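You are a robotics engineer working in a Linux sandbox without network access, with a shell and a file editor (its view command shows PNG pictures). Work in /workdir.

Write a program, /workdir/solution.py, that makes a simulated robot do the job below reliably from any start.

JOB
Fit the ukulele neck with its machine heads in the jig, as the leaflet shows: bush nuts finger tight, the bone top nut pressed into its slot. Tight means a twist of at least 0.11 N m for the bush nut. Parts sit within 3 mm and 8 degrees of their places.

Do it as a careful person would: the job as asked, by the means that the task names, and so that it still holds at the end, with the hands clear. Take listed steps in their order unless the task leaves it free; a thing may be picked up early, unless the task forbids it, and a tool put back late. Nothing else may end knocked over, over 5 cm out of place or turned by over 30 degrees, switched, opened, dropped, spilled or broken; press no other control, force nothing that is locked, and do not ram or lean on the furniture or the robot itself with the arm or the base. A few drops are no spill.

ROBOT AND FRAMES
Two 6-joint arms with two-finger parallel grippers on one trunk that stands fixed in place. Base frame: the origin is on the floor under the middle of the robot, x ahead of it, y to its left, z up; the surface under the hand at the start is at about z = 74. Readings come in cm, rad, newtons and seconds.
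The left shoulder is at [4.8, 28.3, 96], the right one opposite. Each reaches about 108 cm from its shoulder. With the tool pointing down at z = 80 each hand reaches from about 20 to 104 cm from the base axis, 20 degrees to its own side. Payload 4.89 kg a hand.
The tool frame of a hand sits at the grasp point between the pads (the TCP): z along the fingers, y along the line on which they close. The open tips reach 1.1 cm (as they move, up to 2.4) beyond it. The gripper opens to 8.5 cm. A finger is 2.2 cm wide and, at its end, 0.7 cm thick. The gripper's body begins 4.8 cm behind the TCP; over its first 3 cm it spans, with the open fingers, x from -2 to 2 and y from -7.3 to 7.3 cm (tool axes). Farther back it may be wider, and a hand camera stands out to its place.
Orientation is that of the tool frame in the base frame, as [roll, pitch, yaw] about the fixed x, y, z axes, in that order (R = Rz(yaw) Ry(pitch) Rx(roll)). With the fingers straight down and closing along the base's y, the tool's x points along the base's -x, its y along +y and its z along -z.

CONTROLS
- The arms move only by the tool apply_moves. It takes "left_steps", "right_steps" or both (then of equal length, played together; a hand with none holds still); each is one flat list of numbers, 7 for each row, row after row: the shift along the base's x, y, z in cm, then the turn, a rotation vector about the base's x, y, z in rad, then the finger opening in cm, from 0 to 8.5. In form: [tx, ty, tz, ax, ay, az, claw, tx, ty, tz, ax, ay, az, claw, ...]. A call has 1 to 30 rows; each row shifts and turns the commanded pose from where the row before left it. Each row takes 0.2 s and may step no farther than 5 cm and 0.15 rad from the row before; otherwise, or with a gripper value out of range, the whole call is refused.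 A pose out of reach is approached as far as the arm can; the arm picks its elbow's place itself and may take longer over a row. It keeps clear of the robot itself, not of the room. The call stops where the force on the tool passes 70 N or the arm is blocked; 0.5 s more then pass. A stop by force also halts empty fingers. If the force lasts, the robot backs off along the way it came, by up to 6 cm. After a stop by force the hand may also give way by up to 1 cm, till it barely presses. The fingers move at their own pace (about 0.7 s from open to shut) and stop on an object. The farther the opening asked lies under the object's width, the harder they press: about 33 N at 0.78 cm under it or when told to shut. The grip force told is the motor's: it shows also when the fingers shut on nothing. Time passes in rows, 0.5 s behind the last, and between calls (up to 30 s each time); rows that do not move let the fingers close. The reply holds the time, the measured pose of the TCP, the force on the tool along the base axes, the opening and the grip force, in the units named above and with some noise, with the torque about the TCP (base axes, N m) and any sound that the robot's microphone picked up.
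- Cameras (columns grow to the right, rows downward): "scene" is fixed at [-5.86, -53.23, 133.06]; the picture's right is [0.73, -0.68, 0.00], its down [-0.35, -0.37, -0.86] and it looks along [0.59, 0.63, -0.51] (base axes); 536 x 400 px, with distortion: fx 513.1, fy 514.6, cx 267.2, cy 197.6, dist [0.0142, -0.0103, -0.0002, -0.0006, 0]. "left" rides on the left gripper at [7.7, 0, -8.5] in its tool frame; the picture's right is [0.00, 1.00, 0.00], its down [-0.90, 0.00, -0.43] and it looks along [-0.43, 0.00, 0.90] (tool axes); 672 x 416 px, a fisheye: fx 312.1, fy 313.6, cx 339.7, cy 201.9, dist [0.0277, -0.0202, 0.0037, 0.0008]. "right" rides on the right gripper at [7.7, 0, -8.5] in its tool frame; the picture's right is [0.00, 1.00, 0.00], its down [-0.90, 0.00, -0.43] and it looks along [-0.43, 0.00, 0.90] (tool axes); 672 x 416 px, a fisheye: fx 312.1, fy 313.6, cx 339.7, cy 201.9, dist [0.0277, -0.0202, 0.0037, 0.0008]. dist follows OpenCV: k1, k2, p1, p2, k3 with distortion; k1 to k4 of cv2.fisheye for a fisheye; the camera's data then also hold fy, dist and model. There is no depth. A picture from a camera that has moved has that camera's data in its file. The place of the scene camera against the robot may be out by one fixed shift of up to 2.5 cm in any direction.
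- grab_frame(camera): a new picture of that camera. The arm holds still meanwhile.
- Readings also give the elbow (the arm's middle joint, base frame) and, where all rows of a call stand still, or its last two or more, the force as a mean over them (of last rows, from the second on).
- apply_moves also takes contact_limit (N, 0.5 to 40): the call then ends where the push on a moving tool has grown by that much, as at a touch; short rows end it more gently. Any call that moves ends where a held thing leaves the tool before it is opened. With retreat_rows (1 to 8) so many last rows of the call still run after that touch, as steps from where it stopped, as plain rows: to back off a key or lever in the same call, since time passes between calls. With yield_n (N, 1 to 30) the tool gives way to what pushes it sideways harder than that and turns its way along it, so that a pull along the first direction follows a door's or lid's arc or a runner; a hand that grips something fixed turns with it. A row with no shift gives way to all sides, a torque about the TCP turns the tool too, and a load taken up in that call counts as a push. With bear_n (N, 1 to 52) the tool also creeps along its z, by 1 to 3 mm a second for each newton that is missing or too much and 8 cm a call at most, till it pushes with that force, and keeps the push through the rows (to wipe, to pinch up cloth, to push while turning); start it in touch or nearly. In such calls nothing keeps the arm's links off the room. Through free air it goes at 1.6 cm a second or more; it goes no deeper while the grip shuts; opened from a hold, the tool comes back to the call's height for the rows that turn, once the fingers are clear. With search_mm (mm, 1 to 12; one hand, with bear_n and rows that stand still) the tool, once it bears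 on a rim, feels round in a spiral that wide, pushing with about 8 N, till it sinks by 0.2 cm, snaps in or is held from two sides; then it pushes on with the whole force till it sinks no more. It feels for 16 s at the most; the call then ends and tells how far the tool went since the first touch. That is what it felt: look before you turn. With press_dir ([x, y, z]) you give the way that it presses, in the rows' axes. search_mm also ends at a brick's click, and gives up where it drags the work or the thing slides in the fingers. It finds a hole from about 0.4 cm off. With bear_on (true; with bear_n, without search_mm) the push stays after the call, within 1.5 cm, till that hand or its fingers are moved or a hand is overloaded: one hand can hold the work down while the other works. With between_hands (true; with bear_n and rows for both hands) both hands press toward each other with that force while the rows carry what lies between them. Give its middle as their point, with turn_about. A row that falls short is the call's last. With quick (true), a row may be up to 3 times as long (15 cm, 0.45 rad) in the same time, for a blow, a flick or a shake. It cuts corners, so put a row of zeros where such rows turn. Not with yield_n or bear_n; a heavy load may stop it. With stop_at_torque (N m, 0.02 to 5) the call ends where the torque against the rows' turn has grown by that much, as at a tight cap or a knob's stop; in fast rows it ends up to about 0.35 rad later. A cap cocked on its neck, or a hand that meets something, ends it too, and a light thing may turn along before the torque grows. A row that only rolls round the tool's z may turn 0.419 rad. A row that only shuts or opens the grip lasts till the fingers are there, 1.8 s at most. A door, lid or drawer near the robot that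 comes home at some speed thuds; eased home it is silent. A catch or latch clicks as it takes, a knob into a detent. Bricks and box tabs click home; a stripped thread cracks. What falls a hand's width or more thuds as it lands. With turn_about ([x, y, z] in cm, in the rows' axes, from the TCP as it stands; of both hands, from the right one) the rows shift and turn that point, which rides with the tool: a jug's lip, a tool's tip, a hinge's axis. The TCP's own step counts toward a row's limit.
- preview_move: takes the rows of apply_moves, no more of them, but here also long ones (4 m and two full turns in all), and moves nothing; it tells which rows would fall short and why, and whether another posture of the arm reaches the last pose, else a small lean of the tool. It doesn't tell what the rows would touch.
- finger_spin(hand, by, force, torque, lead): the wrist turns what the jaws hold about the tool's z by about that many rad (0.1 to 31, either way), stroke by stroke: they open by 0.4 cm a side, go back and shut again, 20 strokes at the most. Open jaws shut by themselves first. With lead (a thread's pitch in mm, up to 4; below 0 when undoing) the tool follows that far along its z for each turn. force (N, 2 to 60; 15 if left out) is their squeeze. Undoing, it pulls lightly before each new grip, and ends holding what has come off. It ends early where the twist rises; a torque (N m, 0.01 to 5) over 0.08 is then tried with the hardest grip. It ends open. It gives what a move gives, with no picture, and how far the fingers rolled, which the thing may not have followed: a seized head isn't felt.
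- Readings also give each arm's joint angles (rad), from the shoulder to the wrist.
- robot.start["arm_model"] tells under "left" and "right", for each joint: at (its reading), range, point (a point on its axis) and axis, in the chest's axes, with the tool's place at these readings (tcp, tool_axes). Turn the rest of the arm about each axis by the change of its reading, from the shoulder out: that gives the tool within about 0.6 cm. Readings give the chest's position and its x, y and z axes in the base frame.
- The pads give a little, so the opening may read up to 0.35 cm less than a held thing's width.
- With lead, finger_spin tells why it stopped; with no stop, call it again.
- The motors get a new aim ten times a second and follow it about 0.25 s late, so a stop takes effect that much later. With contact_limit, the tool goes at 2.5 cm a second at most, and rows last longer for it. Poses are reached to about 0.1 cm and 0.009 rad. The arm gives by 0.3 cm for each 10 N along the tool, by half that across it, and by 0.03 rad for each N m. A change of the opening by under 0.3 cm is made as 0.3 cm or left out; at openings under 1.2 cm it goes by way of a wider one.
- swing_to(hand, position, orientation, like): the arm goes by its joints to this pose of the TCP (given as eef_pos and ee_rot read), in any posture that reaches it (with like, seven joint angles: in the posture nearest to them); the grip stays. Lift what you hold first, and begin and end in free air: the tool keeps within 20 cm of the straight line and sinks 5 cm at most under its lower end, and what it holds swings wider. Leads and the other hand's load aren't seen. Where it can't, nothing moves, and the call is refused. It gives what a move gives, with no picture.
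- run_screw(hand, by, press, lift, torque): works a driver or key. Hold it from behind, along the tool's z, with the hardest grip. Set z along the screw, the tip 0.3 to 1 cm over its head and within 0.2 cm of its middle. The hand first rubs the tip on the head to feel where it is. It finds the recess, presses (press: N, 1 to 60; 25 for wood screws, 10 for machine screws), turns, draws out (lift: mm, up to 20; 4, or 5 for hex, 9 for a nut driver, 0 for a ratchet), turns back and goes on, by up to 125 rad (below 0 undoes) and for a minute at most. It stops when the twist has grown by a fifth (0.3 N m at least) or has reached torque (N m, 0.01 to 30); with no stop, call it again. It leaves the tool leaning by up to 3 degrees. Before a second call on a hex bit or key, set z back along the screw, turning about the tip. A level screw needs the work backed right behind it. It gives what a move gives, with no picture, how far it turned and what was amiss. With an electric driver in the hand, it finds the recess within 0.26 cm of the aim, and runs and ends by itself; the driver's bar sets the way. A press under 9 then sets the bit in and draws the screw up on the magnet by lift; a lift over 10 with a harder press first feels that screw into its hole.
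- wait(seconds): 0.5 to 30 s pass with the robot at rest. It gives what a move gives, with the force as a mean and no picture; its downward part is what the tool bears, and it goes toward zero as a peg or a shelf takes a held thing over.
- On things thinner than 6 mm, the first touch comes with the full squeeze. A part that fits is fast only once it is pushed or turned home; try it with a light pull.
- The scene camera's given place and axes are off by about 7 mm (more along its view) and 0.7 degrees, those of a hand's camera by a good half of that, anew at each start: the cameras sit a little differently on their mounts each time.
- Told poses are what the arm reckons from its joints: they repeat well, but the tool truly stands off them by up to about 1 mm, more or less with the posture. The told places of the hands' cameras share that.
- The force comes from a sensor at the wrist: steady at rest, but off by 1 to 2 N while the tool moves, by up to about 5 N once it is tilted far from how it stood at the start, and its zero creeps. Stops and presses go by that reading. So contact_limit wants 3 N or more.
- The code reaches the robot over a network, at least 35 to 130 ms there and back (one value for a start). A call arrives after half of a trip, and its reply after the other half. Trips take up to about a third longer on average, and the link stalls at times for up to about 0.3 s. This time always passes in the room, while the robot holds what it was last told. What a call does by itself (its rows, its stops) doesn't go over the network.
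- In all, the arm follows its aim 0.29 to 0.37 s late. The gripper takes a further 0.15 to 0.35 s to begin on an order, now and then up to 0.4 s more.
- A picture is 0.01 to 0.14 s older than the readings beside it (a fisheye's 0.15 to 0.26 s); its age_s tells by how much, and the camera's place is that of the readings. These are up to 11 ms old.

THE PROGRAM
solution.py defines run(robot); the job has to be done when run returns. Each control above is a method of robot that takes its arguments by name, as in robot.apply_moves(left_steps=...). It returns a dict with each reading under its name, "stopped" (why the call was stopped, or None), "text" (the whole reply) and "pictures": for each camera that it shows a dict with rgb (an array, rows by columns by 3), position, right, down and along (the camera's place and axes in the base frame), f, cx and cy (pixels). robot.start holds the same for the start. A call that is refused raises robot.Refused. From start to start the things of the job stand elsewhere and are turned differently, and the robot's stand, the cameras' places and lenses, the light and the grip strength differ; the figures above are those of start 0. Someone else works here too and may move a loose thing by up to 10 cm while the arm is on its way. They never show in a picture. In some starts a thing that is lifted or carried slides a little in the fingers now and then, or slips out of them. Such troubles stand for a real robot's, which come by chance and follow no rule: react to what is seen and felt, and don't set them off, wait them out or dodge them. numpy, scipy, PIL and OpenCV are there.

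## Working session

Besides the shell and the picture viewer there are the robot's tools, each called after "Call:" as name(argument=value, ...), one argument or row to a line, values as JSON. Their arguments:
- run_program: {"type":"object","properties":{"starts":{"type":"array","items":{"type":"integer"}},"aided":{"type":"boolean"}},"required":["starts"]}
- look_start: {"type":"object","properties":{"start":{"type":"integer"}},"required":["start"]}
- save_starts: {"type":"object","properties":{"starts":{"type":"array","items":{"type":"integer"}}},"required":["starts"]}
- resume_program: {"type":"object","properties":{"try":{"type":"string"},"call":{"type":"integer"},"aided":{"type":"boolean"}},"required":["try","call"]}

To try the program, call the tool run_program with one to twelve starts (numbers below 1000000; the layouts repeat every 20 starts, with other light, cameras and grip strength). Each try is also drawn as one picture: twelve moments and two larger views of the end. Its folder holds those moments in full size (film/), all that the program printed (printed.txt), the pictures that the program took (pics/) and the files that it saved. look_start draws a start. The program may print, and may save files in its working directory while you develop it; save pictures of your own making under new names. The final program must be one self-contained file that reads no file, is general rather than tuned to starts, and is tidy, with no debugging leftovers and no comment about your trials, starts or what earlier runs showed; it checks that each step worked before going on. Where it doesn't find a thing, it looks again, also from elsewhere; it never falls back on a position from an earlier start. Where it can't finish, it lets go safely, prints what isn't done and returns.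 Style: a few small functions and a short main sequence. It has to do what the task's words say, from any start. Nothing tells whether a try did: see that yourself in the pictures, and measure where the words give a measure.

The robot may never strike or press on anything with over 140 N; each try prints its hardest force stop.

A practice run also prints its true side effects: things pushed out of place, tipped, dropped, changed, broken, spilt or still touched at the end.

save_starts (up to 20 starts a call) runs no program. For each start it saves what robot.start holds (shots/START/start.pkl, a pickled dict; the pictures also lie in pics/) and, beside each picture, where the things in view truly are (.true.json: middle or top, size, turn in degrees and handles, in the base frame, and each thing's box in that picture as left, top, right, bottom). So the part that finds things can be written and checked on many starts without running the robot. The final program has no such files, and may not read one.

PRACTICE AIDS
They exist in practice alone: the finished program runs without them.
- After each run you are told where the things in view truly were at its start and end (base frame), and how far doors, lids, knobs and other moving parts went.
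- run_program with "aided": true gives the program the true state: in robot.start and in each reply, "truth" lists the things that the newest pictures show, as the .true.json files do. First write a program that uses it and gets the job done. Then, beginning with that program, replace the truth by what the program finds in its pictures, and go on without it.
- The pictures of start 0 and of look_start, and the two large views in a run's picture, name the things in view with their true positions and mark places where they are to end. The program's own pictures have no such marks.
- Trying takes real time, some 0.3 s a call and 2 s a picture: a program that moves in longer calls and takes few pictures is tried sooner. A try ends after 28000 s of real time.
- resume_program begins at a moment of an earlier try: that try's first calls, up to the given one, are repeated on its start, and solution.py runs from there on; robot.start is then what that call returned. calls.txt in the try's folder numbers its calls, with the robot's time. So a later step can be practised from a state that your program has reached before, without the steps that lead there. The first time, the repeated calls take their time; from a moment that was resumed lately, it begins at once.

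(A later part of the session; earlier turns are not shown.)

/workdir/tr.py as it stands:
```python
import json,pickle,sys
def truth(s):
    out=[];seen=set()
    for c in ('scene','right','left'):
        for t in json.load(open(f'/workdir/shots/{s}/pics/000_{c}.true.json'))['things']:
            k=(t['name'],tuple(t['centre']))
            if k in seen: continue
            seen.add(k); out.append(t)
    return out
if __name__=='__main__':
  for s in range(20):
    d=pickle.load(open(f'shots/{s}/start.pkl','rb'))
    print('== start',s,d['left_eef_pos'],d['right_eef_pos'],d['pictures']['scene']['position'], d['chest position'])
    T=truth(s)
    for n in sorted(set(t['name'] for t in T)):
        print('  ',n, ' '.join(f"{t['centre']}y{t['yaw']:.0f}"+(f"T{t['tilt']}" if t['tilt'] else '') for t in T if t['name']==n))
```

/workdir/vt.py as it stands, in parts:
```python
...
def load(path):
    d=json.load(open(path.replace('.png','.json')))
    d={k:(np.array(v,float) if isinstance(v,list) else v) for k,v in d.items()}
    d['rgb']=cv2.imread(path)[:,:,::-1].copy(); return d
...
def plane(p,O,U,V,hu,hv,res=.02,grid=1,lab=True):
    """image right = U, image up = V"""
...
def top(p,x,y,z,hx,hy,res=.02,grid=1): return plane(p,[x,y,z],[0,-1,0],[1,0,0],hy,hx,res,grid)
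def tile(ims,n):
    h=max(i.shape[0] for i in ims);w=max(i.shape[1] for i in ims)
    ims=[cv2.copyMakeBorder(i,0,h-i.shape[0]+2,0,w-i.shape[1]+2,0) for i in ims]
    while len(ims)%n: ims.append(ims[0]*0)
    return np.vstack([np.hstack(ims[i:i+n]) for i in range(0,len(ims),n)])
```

View /workdir/v/a.png

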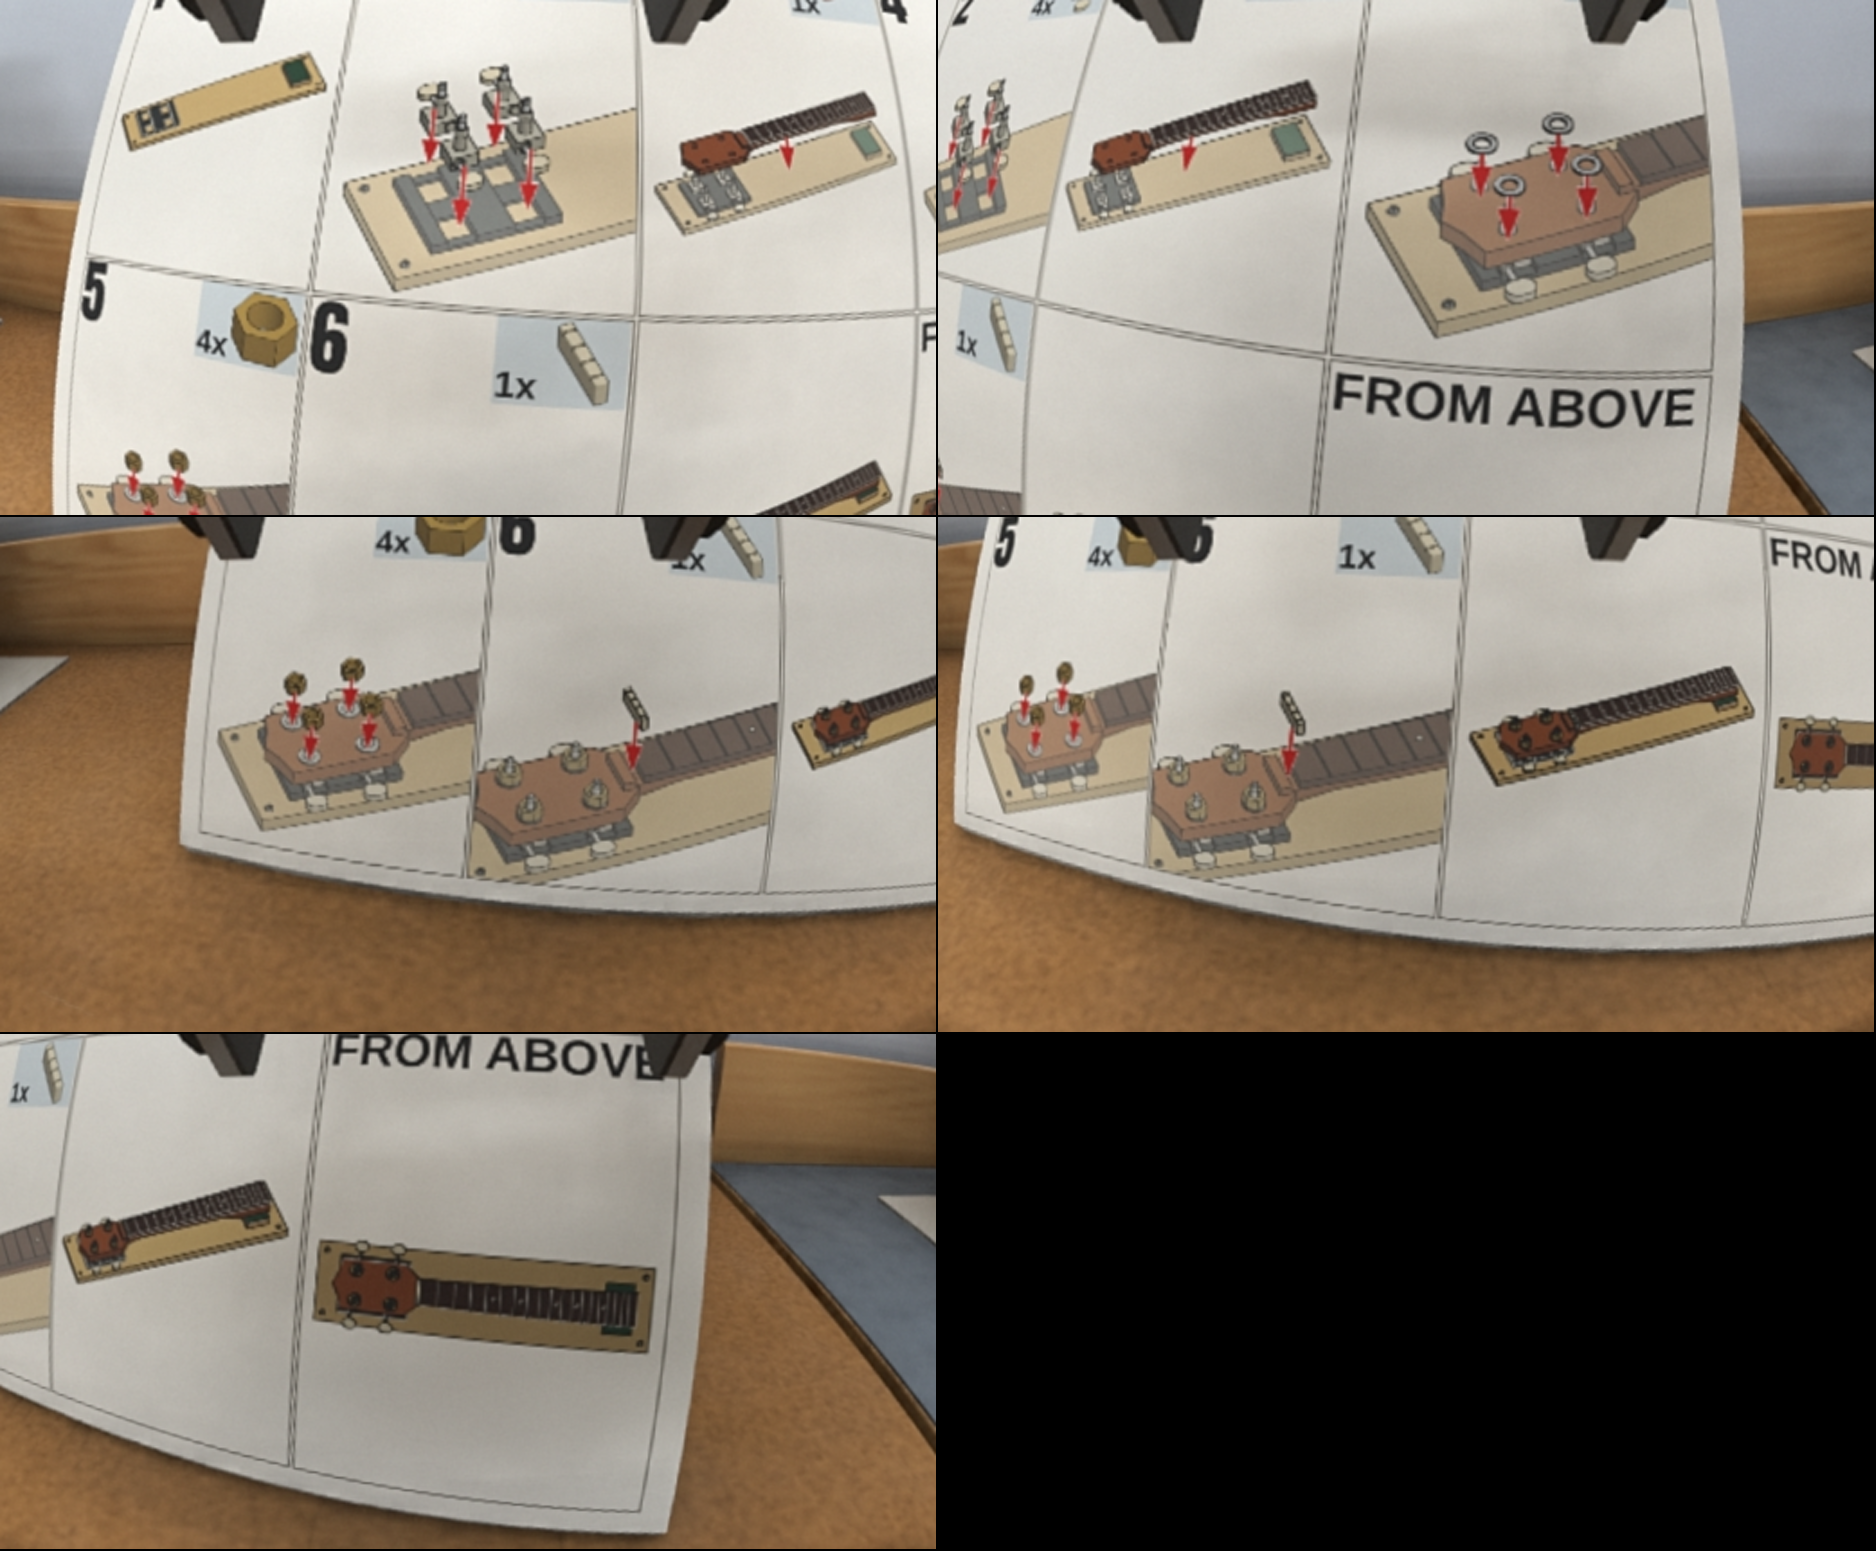

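View /workdir/v/b.png

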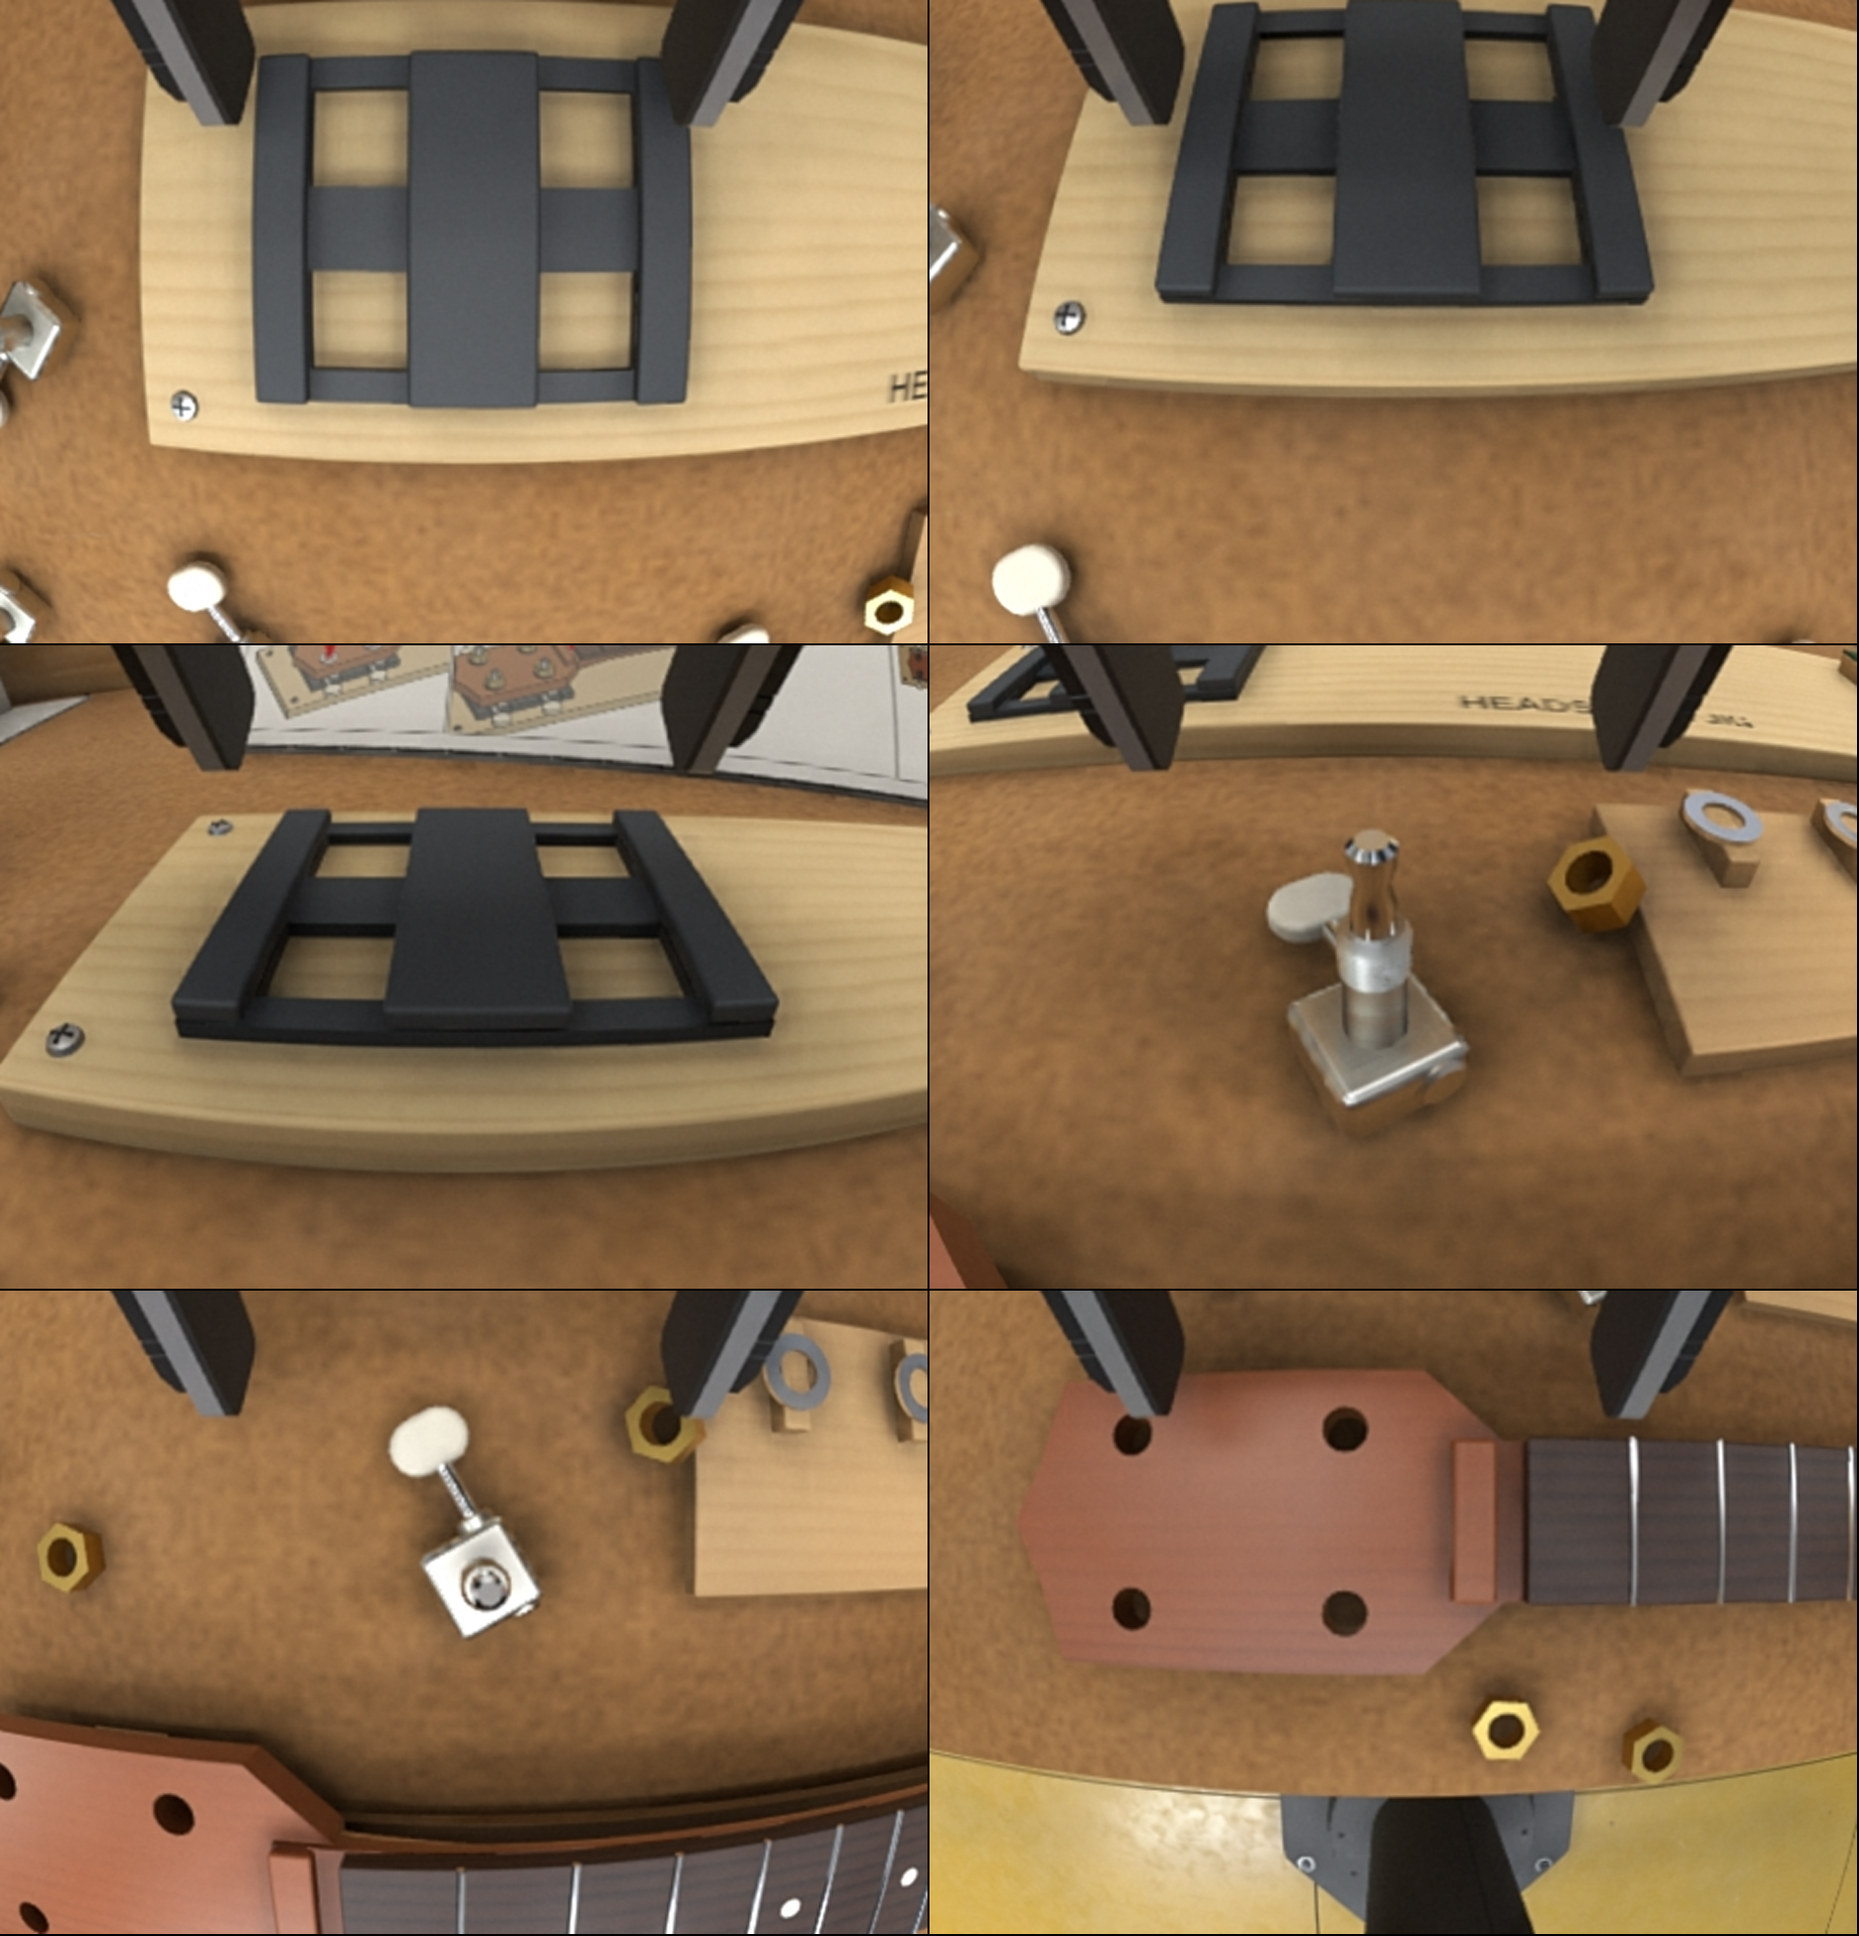

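View /workdir/v/c.png

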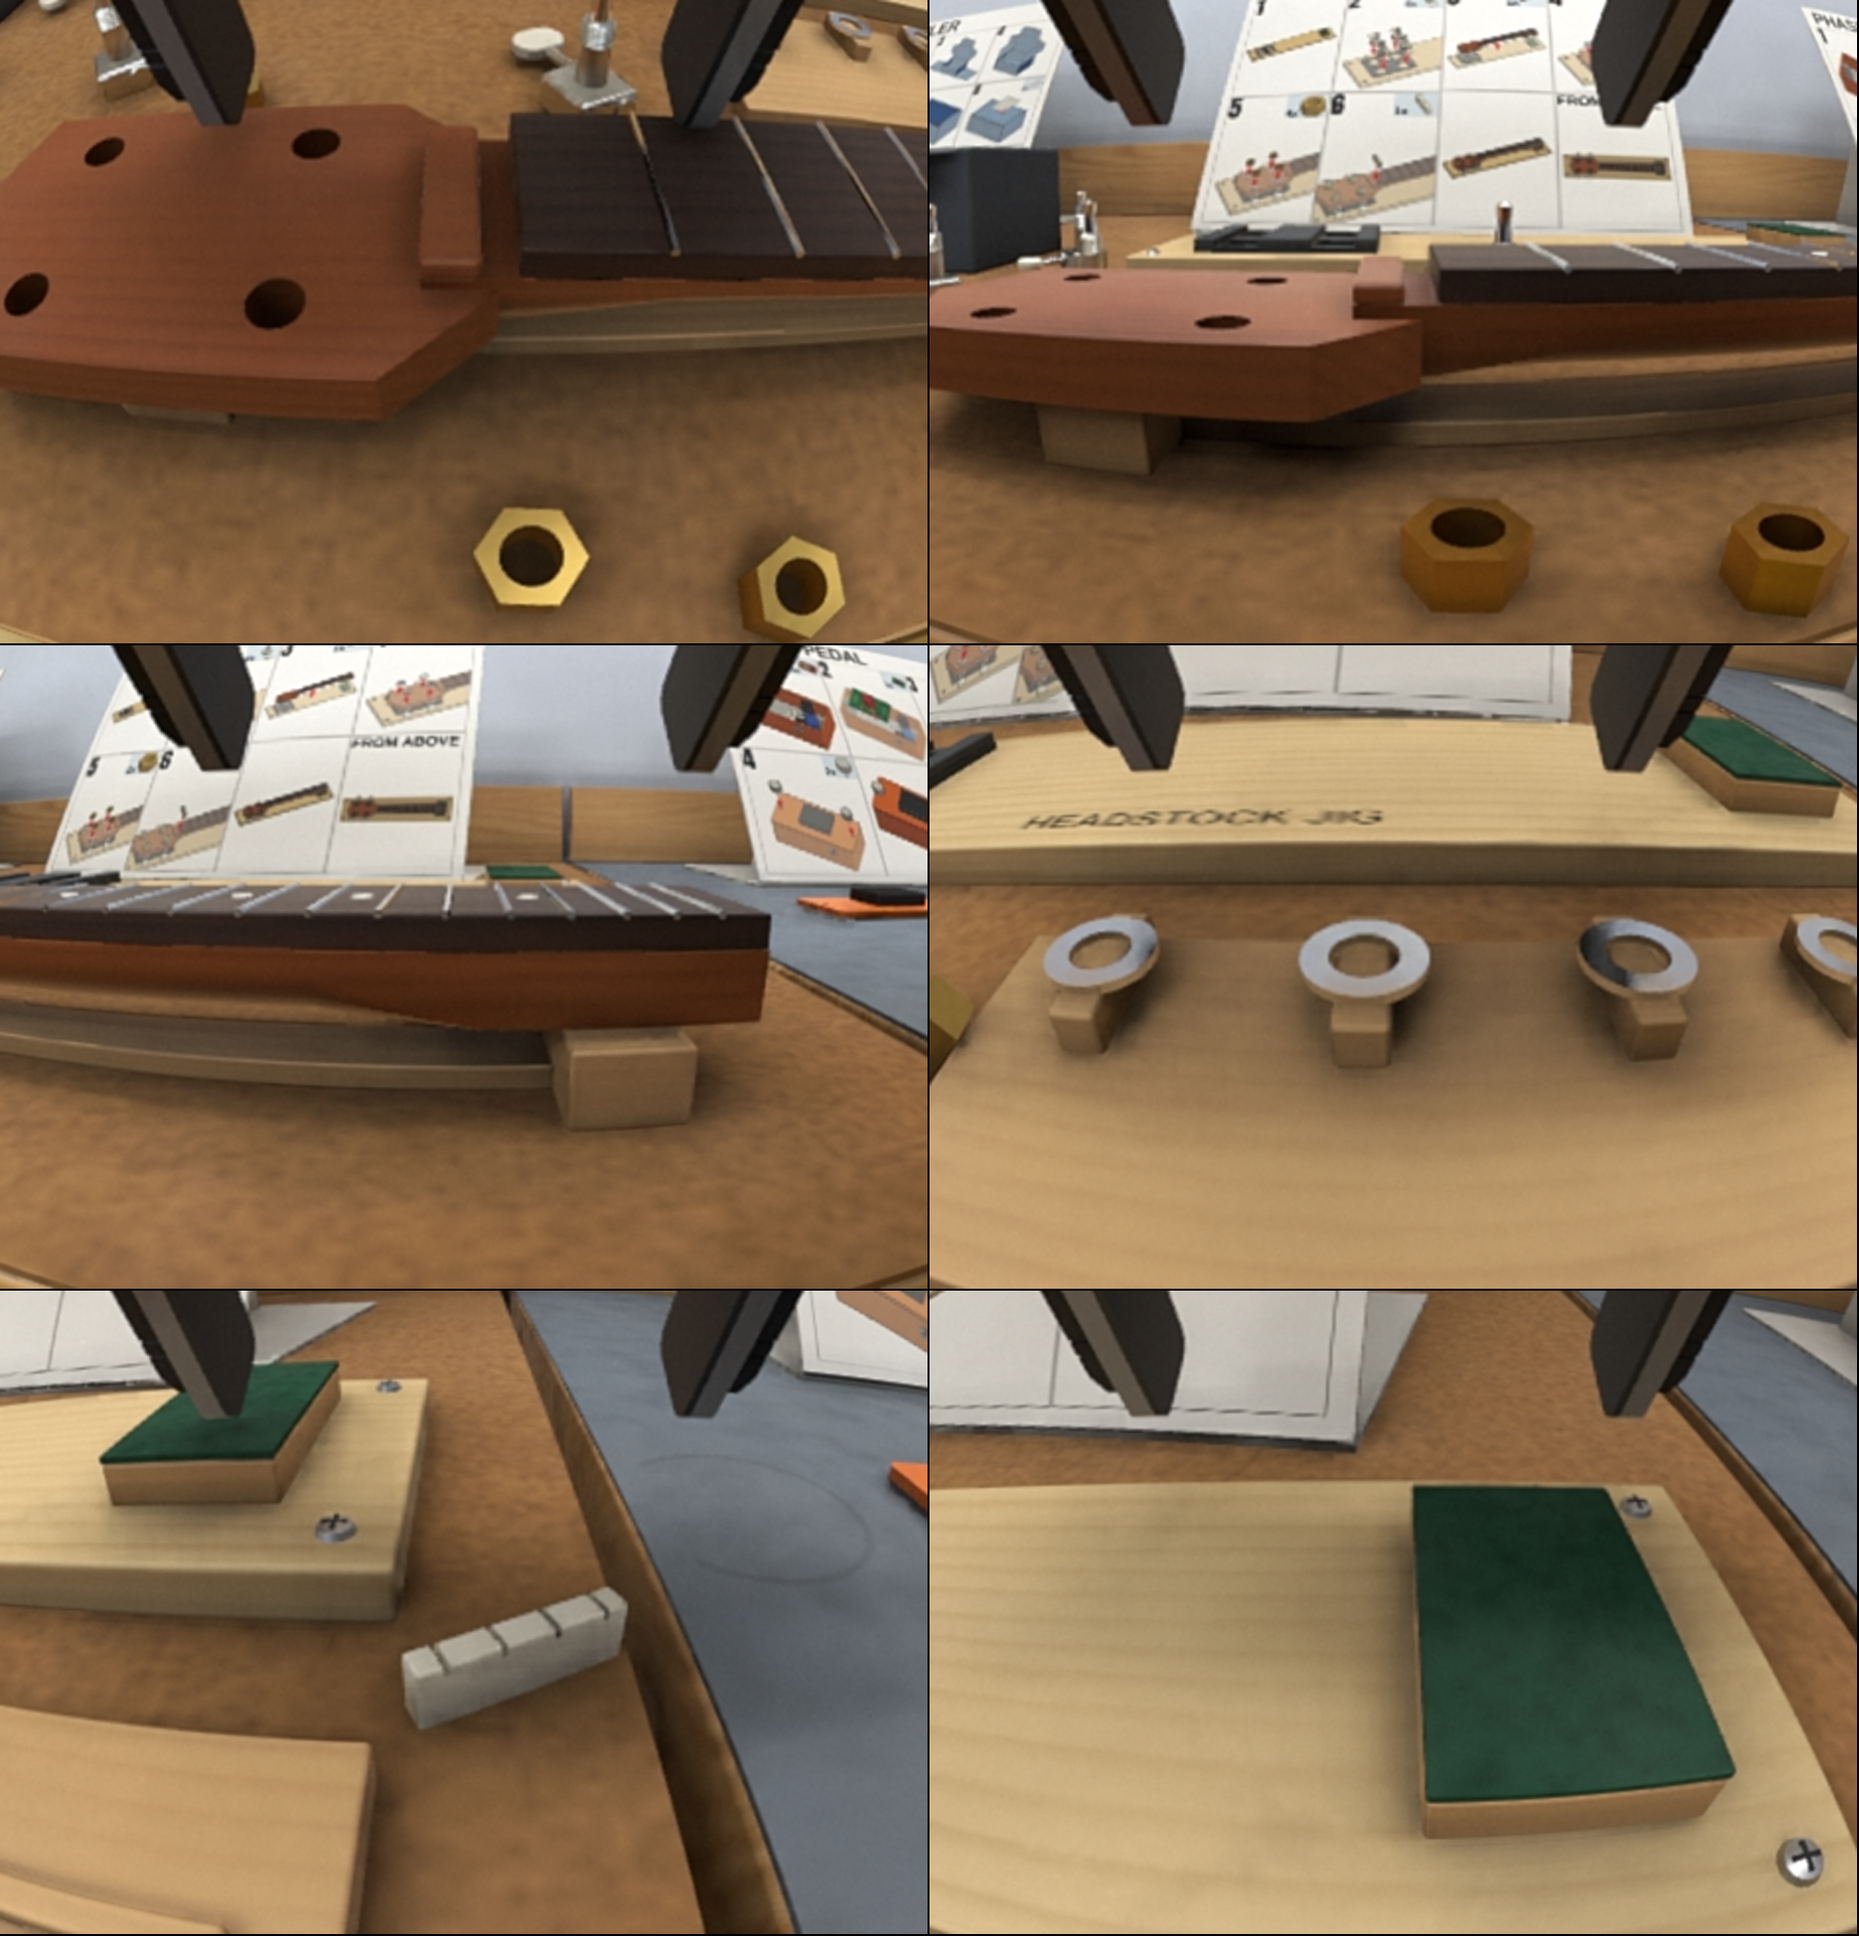

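```bash
cd /workdir; python3 -c "
from vt import *
P=lambda n:load(f'runs/004_start0/pics/{n:03d}_right.png')
a=top(P(20),66,10,75.6,6,7,.02);b=top(P(25),66,10,75.6,6,7,.02);c=top(P(30),66,10,75.6,6,7,.02)
d=top(P(44),41,8,76.8,6,7,.02)
cv2.imwrite('v/a.png',tile([a,b,c,d],2))
"
```

```text
(no output)
```

View /workdir/v/a.png

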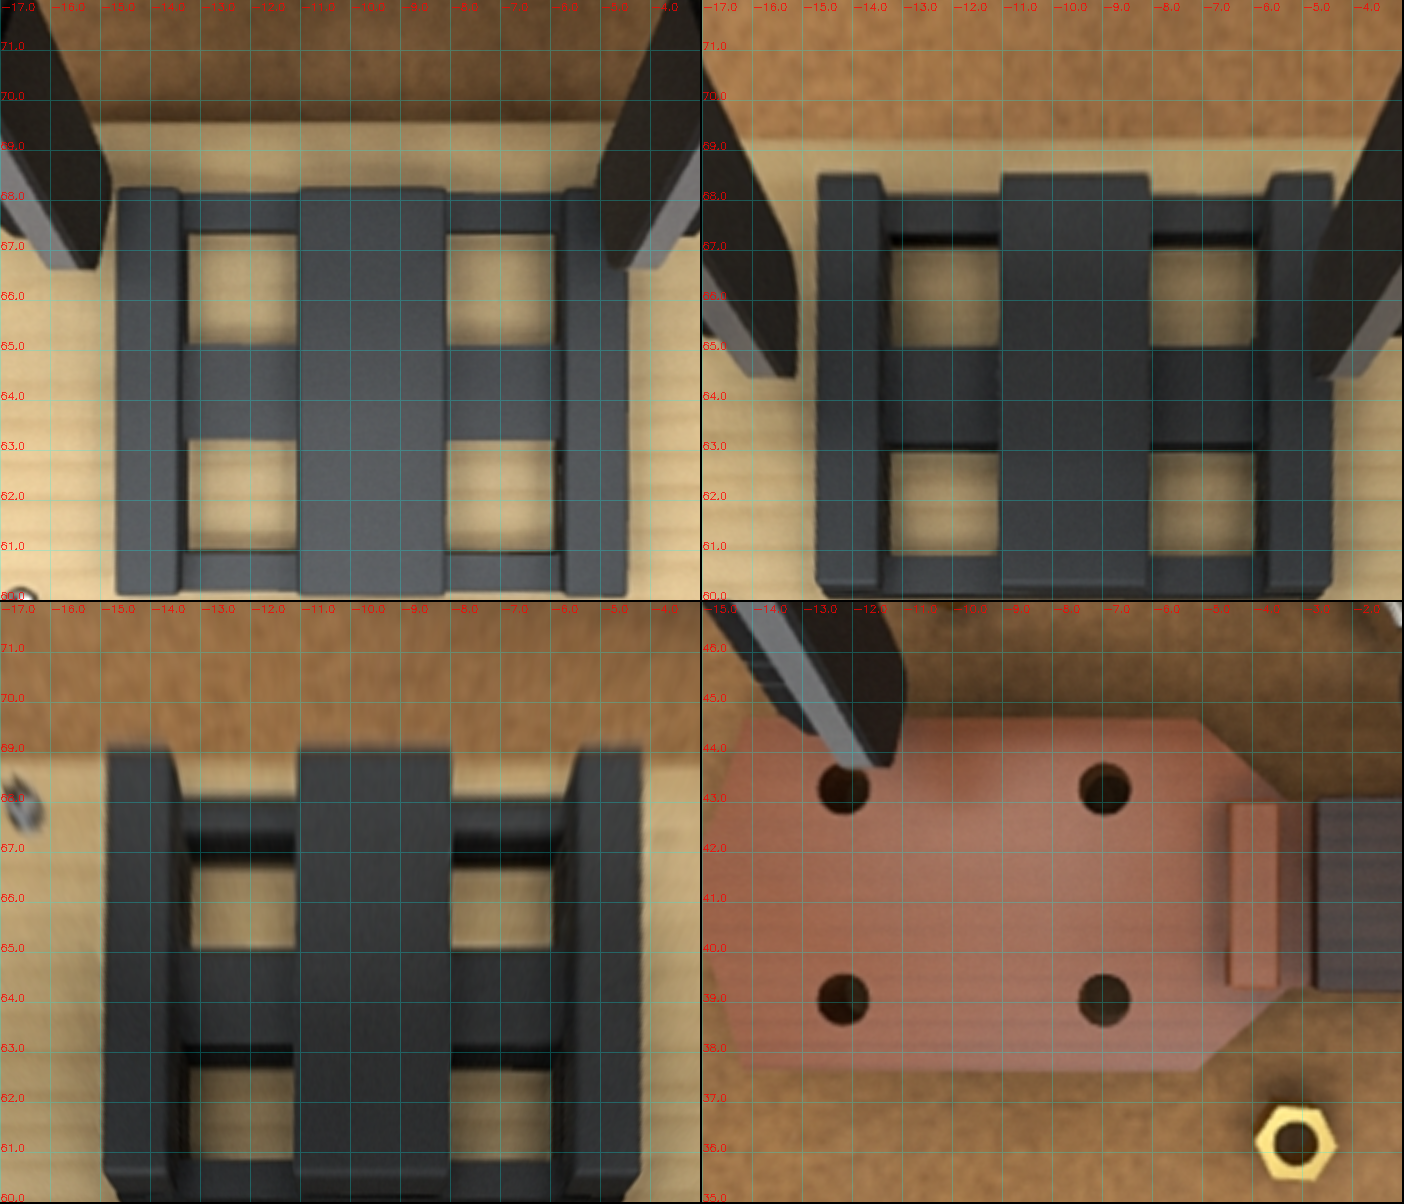

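```bash
cd /workdir; python3 -c "
from vt import *
P=lambda n:load(f'runs/004_start0/pics/{n:03d}_right.png')
a=top(P(40),50,.7,75.1,3.5,3.5,.012,.5)
b=plane(P(35),[48.7,-0.2,76.5],[0,-1,0],[0,0,1],3.5,3.5,.012,.5)
c=plane(P(54),[39.15,3,76.5],[0,-1,0],[0,0,1],3.5,3.5,.012,.5)
d=top(P(69),53.3,-11.7,75.8,3.5,3.5,.012,.5) if 0 else top(P(64),53.3,-11.7,75.8,3.5,3.5,.012,.5)
e=plane(P(59),[38.7,-20,76.5],[0,-1,0],[0,0,1],7,7,.024,1)
f=top(P(49),35.4,2.8,74.9,3.5,3.5,.012,.5)
cv2.imwrite('v/a.png',tile([a,b,c,d,e,f],3))
"
```

```text
(no output)
```

View /workdir/v/a.png

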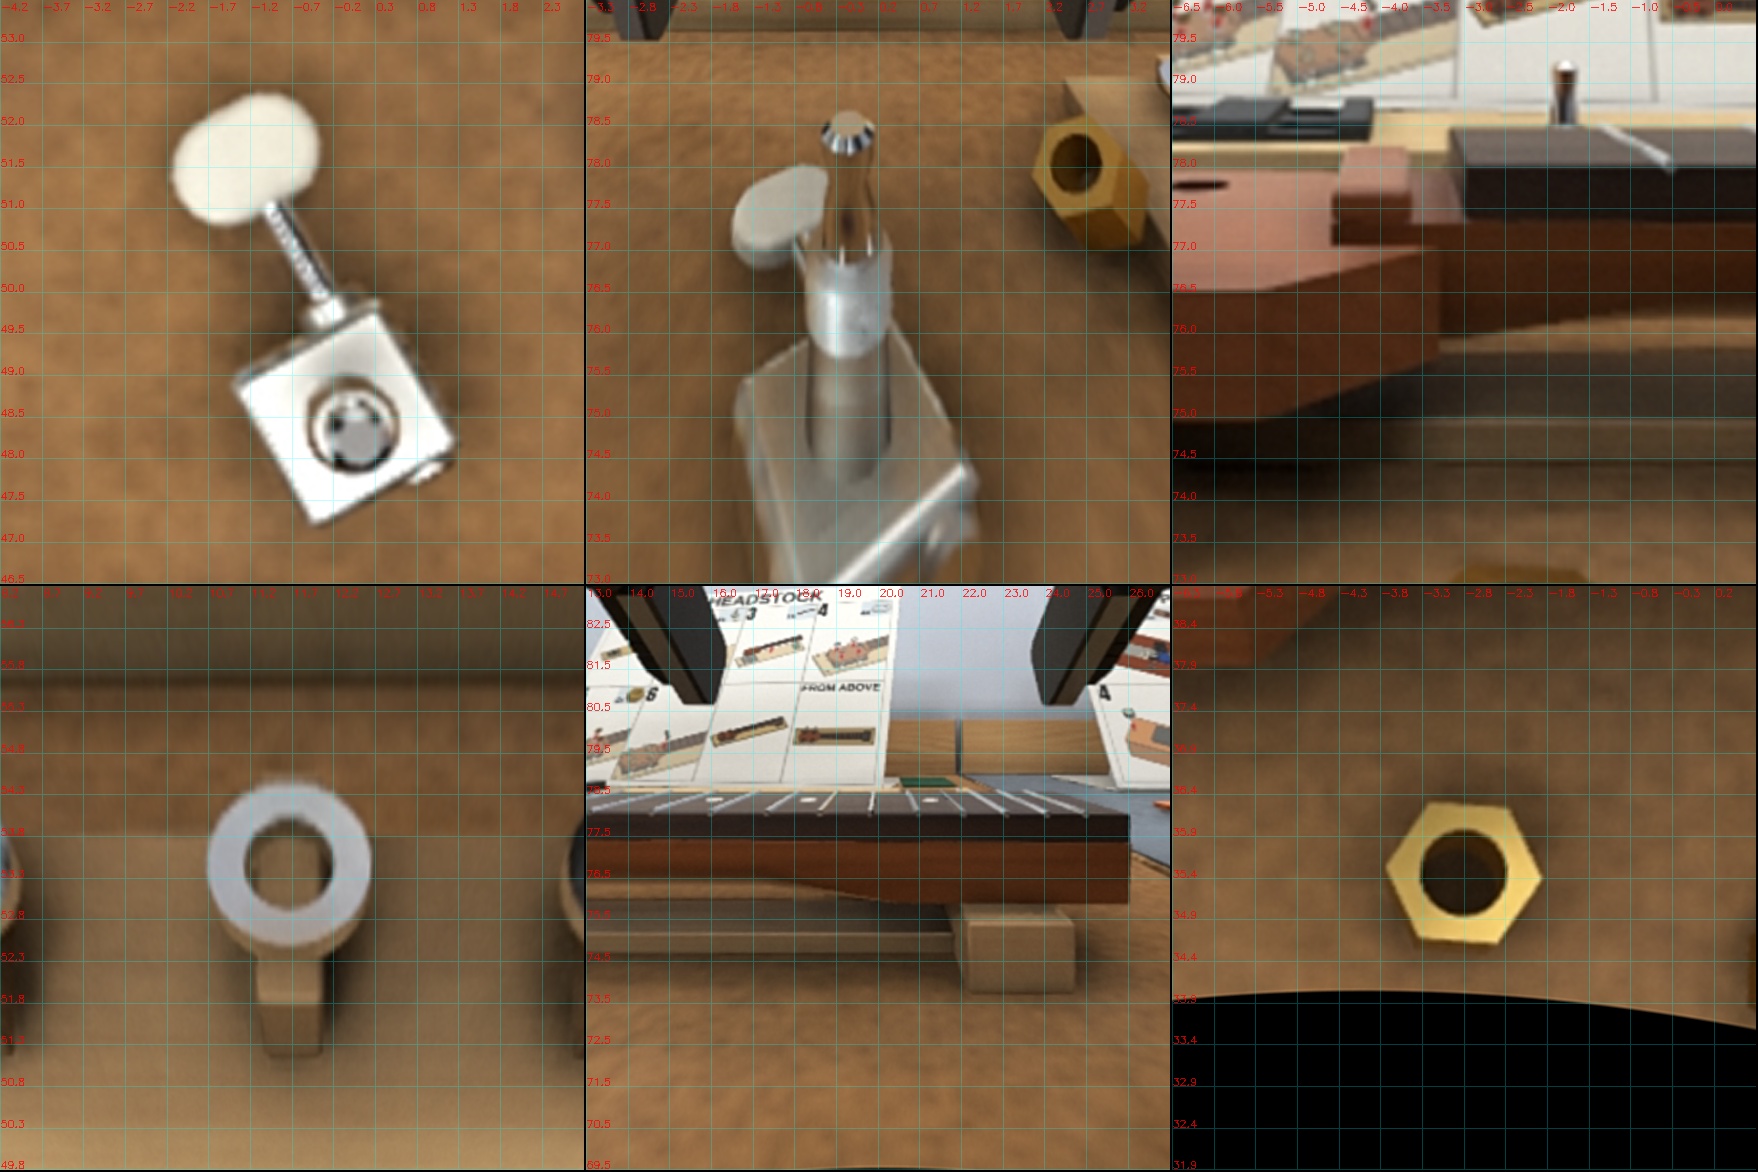

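```bash
cd /workdir
cat > solution.py <<'E'
import numpy as np, pickle, os, time
from scipy.spatial.transform import Rotation as Rot
np.set_printoptions(suppress=True,precision=3,linewidth=200)
DOWN=np.diag([-1.,1,-1])
def tool(yaw=0,pitch=0):
    return Rot.from_euler('z',yaw).as_matrix()@Rot.from_euler('y',pitch).as_matrix()@DOWN
class H:
    def __init__(s,robot,side):
        s.r=robot;s.side=side;s.take(robot.start);s.claw=8.5
    def take(s,rep):
        s.p=np.array(rep[s.side+'_eef_pos']);s.R=Rot.from_euler('xyz',rep[s.side+'_ee_rot']).as_matrix();s.rep=rep
    def say(s,tag):
        rep=s.rep;print(tag,s.p,Rot.from_matrix(s.R@DOWN).as_rotvec(),rep['stopped'],rep['time'],rep[s.side+'_ft_force'],rep[s.side+'_grip_width'])
    def rows(s,rows,**kw):
        s.take(s.r.apply_moves(**{s.side+'_steps':[float(x) for r in rows for x in r]},**kw))
    def go(s,p,R=None,claw=None,step=4,rest=0,**kw):
        R=s.R if R is None else R
        if claw is not None: s.claw=claw
        d=np.array(p)-s.p; w=Rot.from_matrix(R@s.R.T).as_rotvec()
        n=int(max(1,np.ceil(np.linalg.norm(d)/step),np.ceil(np.linalg.norm(w)/.14)))
        s.rows([list(d/n)+list(w/n)+[s.claw]]*n+[[0]*6+[s.claw]]*rest,**kw); s.say(str(np.round(p,2)))
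    def cam(s,c,R):
        return s.go(np.array(c)-R@np.array([7.7,0,-8.5]),R)
def run(robot):
    L=H(robot,'left');R=H(robot,'right')
    L.go([45,50,105])
    for i in range(3): R.go([64,-8,85],tool())
    for i in range(2): R.rows([[0]*6+[8.5]]);R.say('still')
    for d in [.03]*4+[-.03]*6+[.1,.1,-.1,-.1]:
        R.rows([[d,d,0,0,0,0,8.5]]);R.say(f'step {d}')
    for i in range(4): R.go([64,-4,82],tool(.5))
    for i in range(4): R.go([64,-8,82],tool(0))
    for w in [8.5,5,3.5,2.5,1.6,.6,0]:
        R.go([64,-8,78.3],tool(),claw=w,rest=4)
        robot.grab_frame(camera='right')
        R.go([64,-8,75.5],step=.15,contact_limit=3)
        R.take(robot.wait(seconds=.5));R.say('wait')
        if w==0: print(R.rep['text'])
    R.go([64,-8,78.3])
    R.go([64,-8,75.5],step=.5,contact_limit=3);print(R.rep['text'])
    R.take(robot.wait(seconds=.5));R.say('wait')
    R.rows([[0]*6+[0]]*5,bear_n=10);print(R.rep['text'])
    R.go([64,-8,85])
    print(robot.preview_move(right_steps=[10,45,0,0,0,0,0]))
E
```

```text
(no output)
```

Call:
run_program(
  starts=[0],
  aided=true,
)

```text
start 0: the program ran to its end; ended at 69 s after 62 calls; force stops 0; side effects: none; picture: runs/005_start0/film.png
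truly, at the start (base frame, cm): ukulele neck middle [41.0, -5.2, 76.7], turned -90.0 degrees; machine head middle [60.1, 23.0, 76.3], turned 54.0 degrees; bush washer middle [53.3, -7.5, 75.7], turned -90.0 degrees; machine head middle [52.2, 16.6, 76.3], turned -58.0 degrees; bush washer middle [53.3, -11.7, 75.7], turned -90.0 degrees; machine head middle [50.1, 26.0, 76.3], turned 55.0 degrees; bush washer middle [53.3, -15.9, 75.7], turned -90.0 degrees; machine head middle [49.7, 0.7, 76.3], turned -60.0 degrees; bush washer middle [53.3, -20.1, 75.7], turned -90.0 degrees; bush nut middle [34.4, -1.8, 74.4], turned -151.0 degrees; bush nut middle [35.4, 2.8, 74.4], turned -4.0 degrees; bush nut middle [48.7, 11.0, 74.4], turned -80.0 degrees; bush nut middle [52.0, -4.2, 74.9], turned -76.0 degrees; bone top nut middle [57.0, -30.0, 74.5], turned -153.0 degrees; address label middle [58.8, 34.0, 81.5], turned -90.0 degrees; label feeder middle [63.1, 34.0, 77.7], turned -90.0 degrees
truly, at the end (base frame, cm): ukulele neck middle [41.0, -5.2, 76.7], turned -90.0 degrees; machine head middle [60.1, 23.0, 76.3], turned 54.0 degrees; bush washer middle [53.3, -7.5, 75.7], turned -90.0 degrees; machine head middle [52.2, 16.6, 76.3], turned -58.0 degrees; bush washer middle [53.3, -11.7, 75.7], turned -90.0 degrees; machine head middle [50.1, 26.0, 76.3], turned 55.0 degrees; bush washer middle [53.3, -15.9, 75.7], turned -90.0 degrees; machine head middle [49.7, 0.7, 76.3], turned -60.0 degrees; bush washer middle [53.3, -20.1, 75.7], turned -90.0 degrees; bush nut middle [34.4, -1.8, 74.4], turned -151.0 degrees; bush nut middle [35.4, 2.8, 74.4], turned -4.0 degrees; bush nut middle [48.7, 11.0, 74.4], turned -80.0 degrees; bush nut middle [52.0, -4.2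, 74.9], turned -76.0 degrees; bone top nut middle [57.0, -30.0, 74.5], turned -153.0 degrees; fittings board middle [51.5, -16.5, 74.8], turned -90.0 degrees; leaflet middle [85.8, -0.9, 87.3], turned -99.0 degrees
truly, parts that move: blue mailer right outer wall turns from 90 (shut) to 0 (open) degrees: -0 at the start, -0 to -0 on the way, -0 at the end; blue mailer right wall top turns from 90 (shut) to 0 (open) degrees: -0 at the start, -0 to -0 on the way, -0 at the end
': 'right hand would fall short: row 1 (row 1: joint 3 at its end (1 is at the shoulder); short by 14.5 cm and 0.0 rad; no clear posture reaches the last pose from here)', 'right hand would fall short': 'row 1 (row 1: joint 3 at its end (1 is at the shoulder); short by 14.5 cm and 0.0 rad; no clear posture reaches the last pose from here)', 'truth': [{'name': 'ukulele neck', 'centre': [41.0, -5.2, 76.7], 'size': [41.6, 7.0, 2.3], 'yaw': -90.0, 'tilt': 0, 'foot_top_z': [75.6, 77.9]}, {'name': 'machine head', 'centre': [60.1, 23.0, 76.3], 'size': [2.6, 5.1, 4.6], 'yaw': 54.0, 'tilt': 0, 'foot_top_z': [74.0, 78.6]}, {'name': 'bush washer', 'centre': [53.3, -7.5, 75.7], 'size': [1.8, 1.8, 0.2], 'yaw': -90.0, 'tilt': 0, 'foot_top_z': [75.6, 75.8]}, {'name': 'machine head', 'centre': [52.2, 16.6, 76.3], 'size': [2.6, 5.1, 4.6], 'yaw': -58.0, 'tilt': 0, 'foot_top_z': [74.0, 78.6]}, {'name': 'bush washer', 'centre': [53.3, -11.7, 75.7], 'size': [1.8, 1.8, 0.2], 'yaw': -90.0, 'tilt': 0, 'foot_top_z': [75.6, 75.8]}, {'name': 'machine head', 'centre': [50.1, 26.0, 76.3], 'size': [2.6, 5.1, 4.6], 'yaw': 55.0, 'tilt': 0, 'foot_top_z': [74.0, 78.6]}, {'name': 'bush washer', 'centre': [53.3, -15.9, 75.7], 'size': [1.8, 1.8, 0.2], 'yaw': -90.0, 'tilt': 0, 'foot_top_z': [75.6, 75.8]}, {'name': 'machine head', 'centre':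 [49.7, 0.7, 76.3], 'size': [2.6, 5.1, 4.6], 'yaw': -60.0, 'tilt': 0, 'foot_top_z': [74.0, 78.6]}, {'name': 'bush washer', 'centre': [53.3, -20.1, 75.7], 'size': [1.8, 1.8, 0.2], 'yaw': -90.0, 'tilt': 0, 'foot_top_z': [75.6, 75.8]}, {'name': 'bush nut', 'centre': [34.4, -1.8, 74.4], 'size': [1.6, 1.8, 0.9], 'yaw': -151.0, 'tilt': 0, 'foot_top_z': [74.0, 74.9]}, {'name': 'bush nut', 'centre': [35.4, 2.8, 74.4], 'size': [1.6, 1.8, 0.9], 'yaw': -4.0, 'tilt': 0, 'foot_top_z': [74.0, 74.9]}, {'name': 'bush nut', 'centre': [48.7, 11.0, 74.4], 'size': [1.6, 1.8, 0.9], 'yaw': -80.0, 'tilt': 0, 'foot_top_z': [74.0, 74.9]}, {'name': 'bush nut', 'centre': [52.0, -4.2, 74.9], 'size': [1.6, 1.8, 0.9], 'yaw': -76.0, 'tilt': 38, 'foot_top_z': [74.0, 75.7]}, {'name': 'bone top nut', 'centre': [57.0, -30.0, 74.5], 'size': [0.6, 3.6, 1.1], 'yaw': -153.0, 'tilt': 0, 'foot_top_z': [74.0, 75.1]}, {'name': 'fittings board', 'centre': [51.5, -16.5, 74.8], 'size': [23.0, 7.2, 1.6], 'yaw': -90.0, 'tilt': 0, 'foot_top_z': [74.0, 75.6]}, {'name': 'leaflet', 'centre': [85.8, -0.9, 87.3], 'size': [42.0, 19.3, 26.5], 'yaw': -99.0, 'tilt': 0, 'foot_top_z': [74.0, 100.5]}], 'pictures': {}}
```

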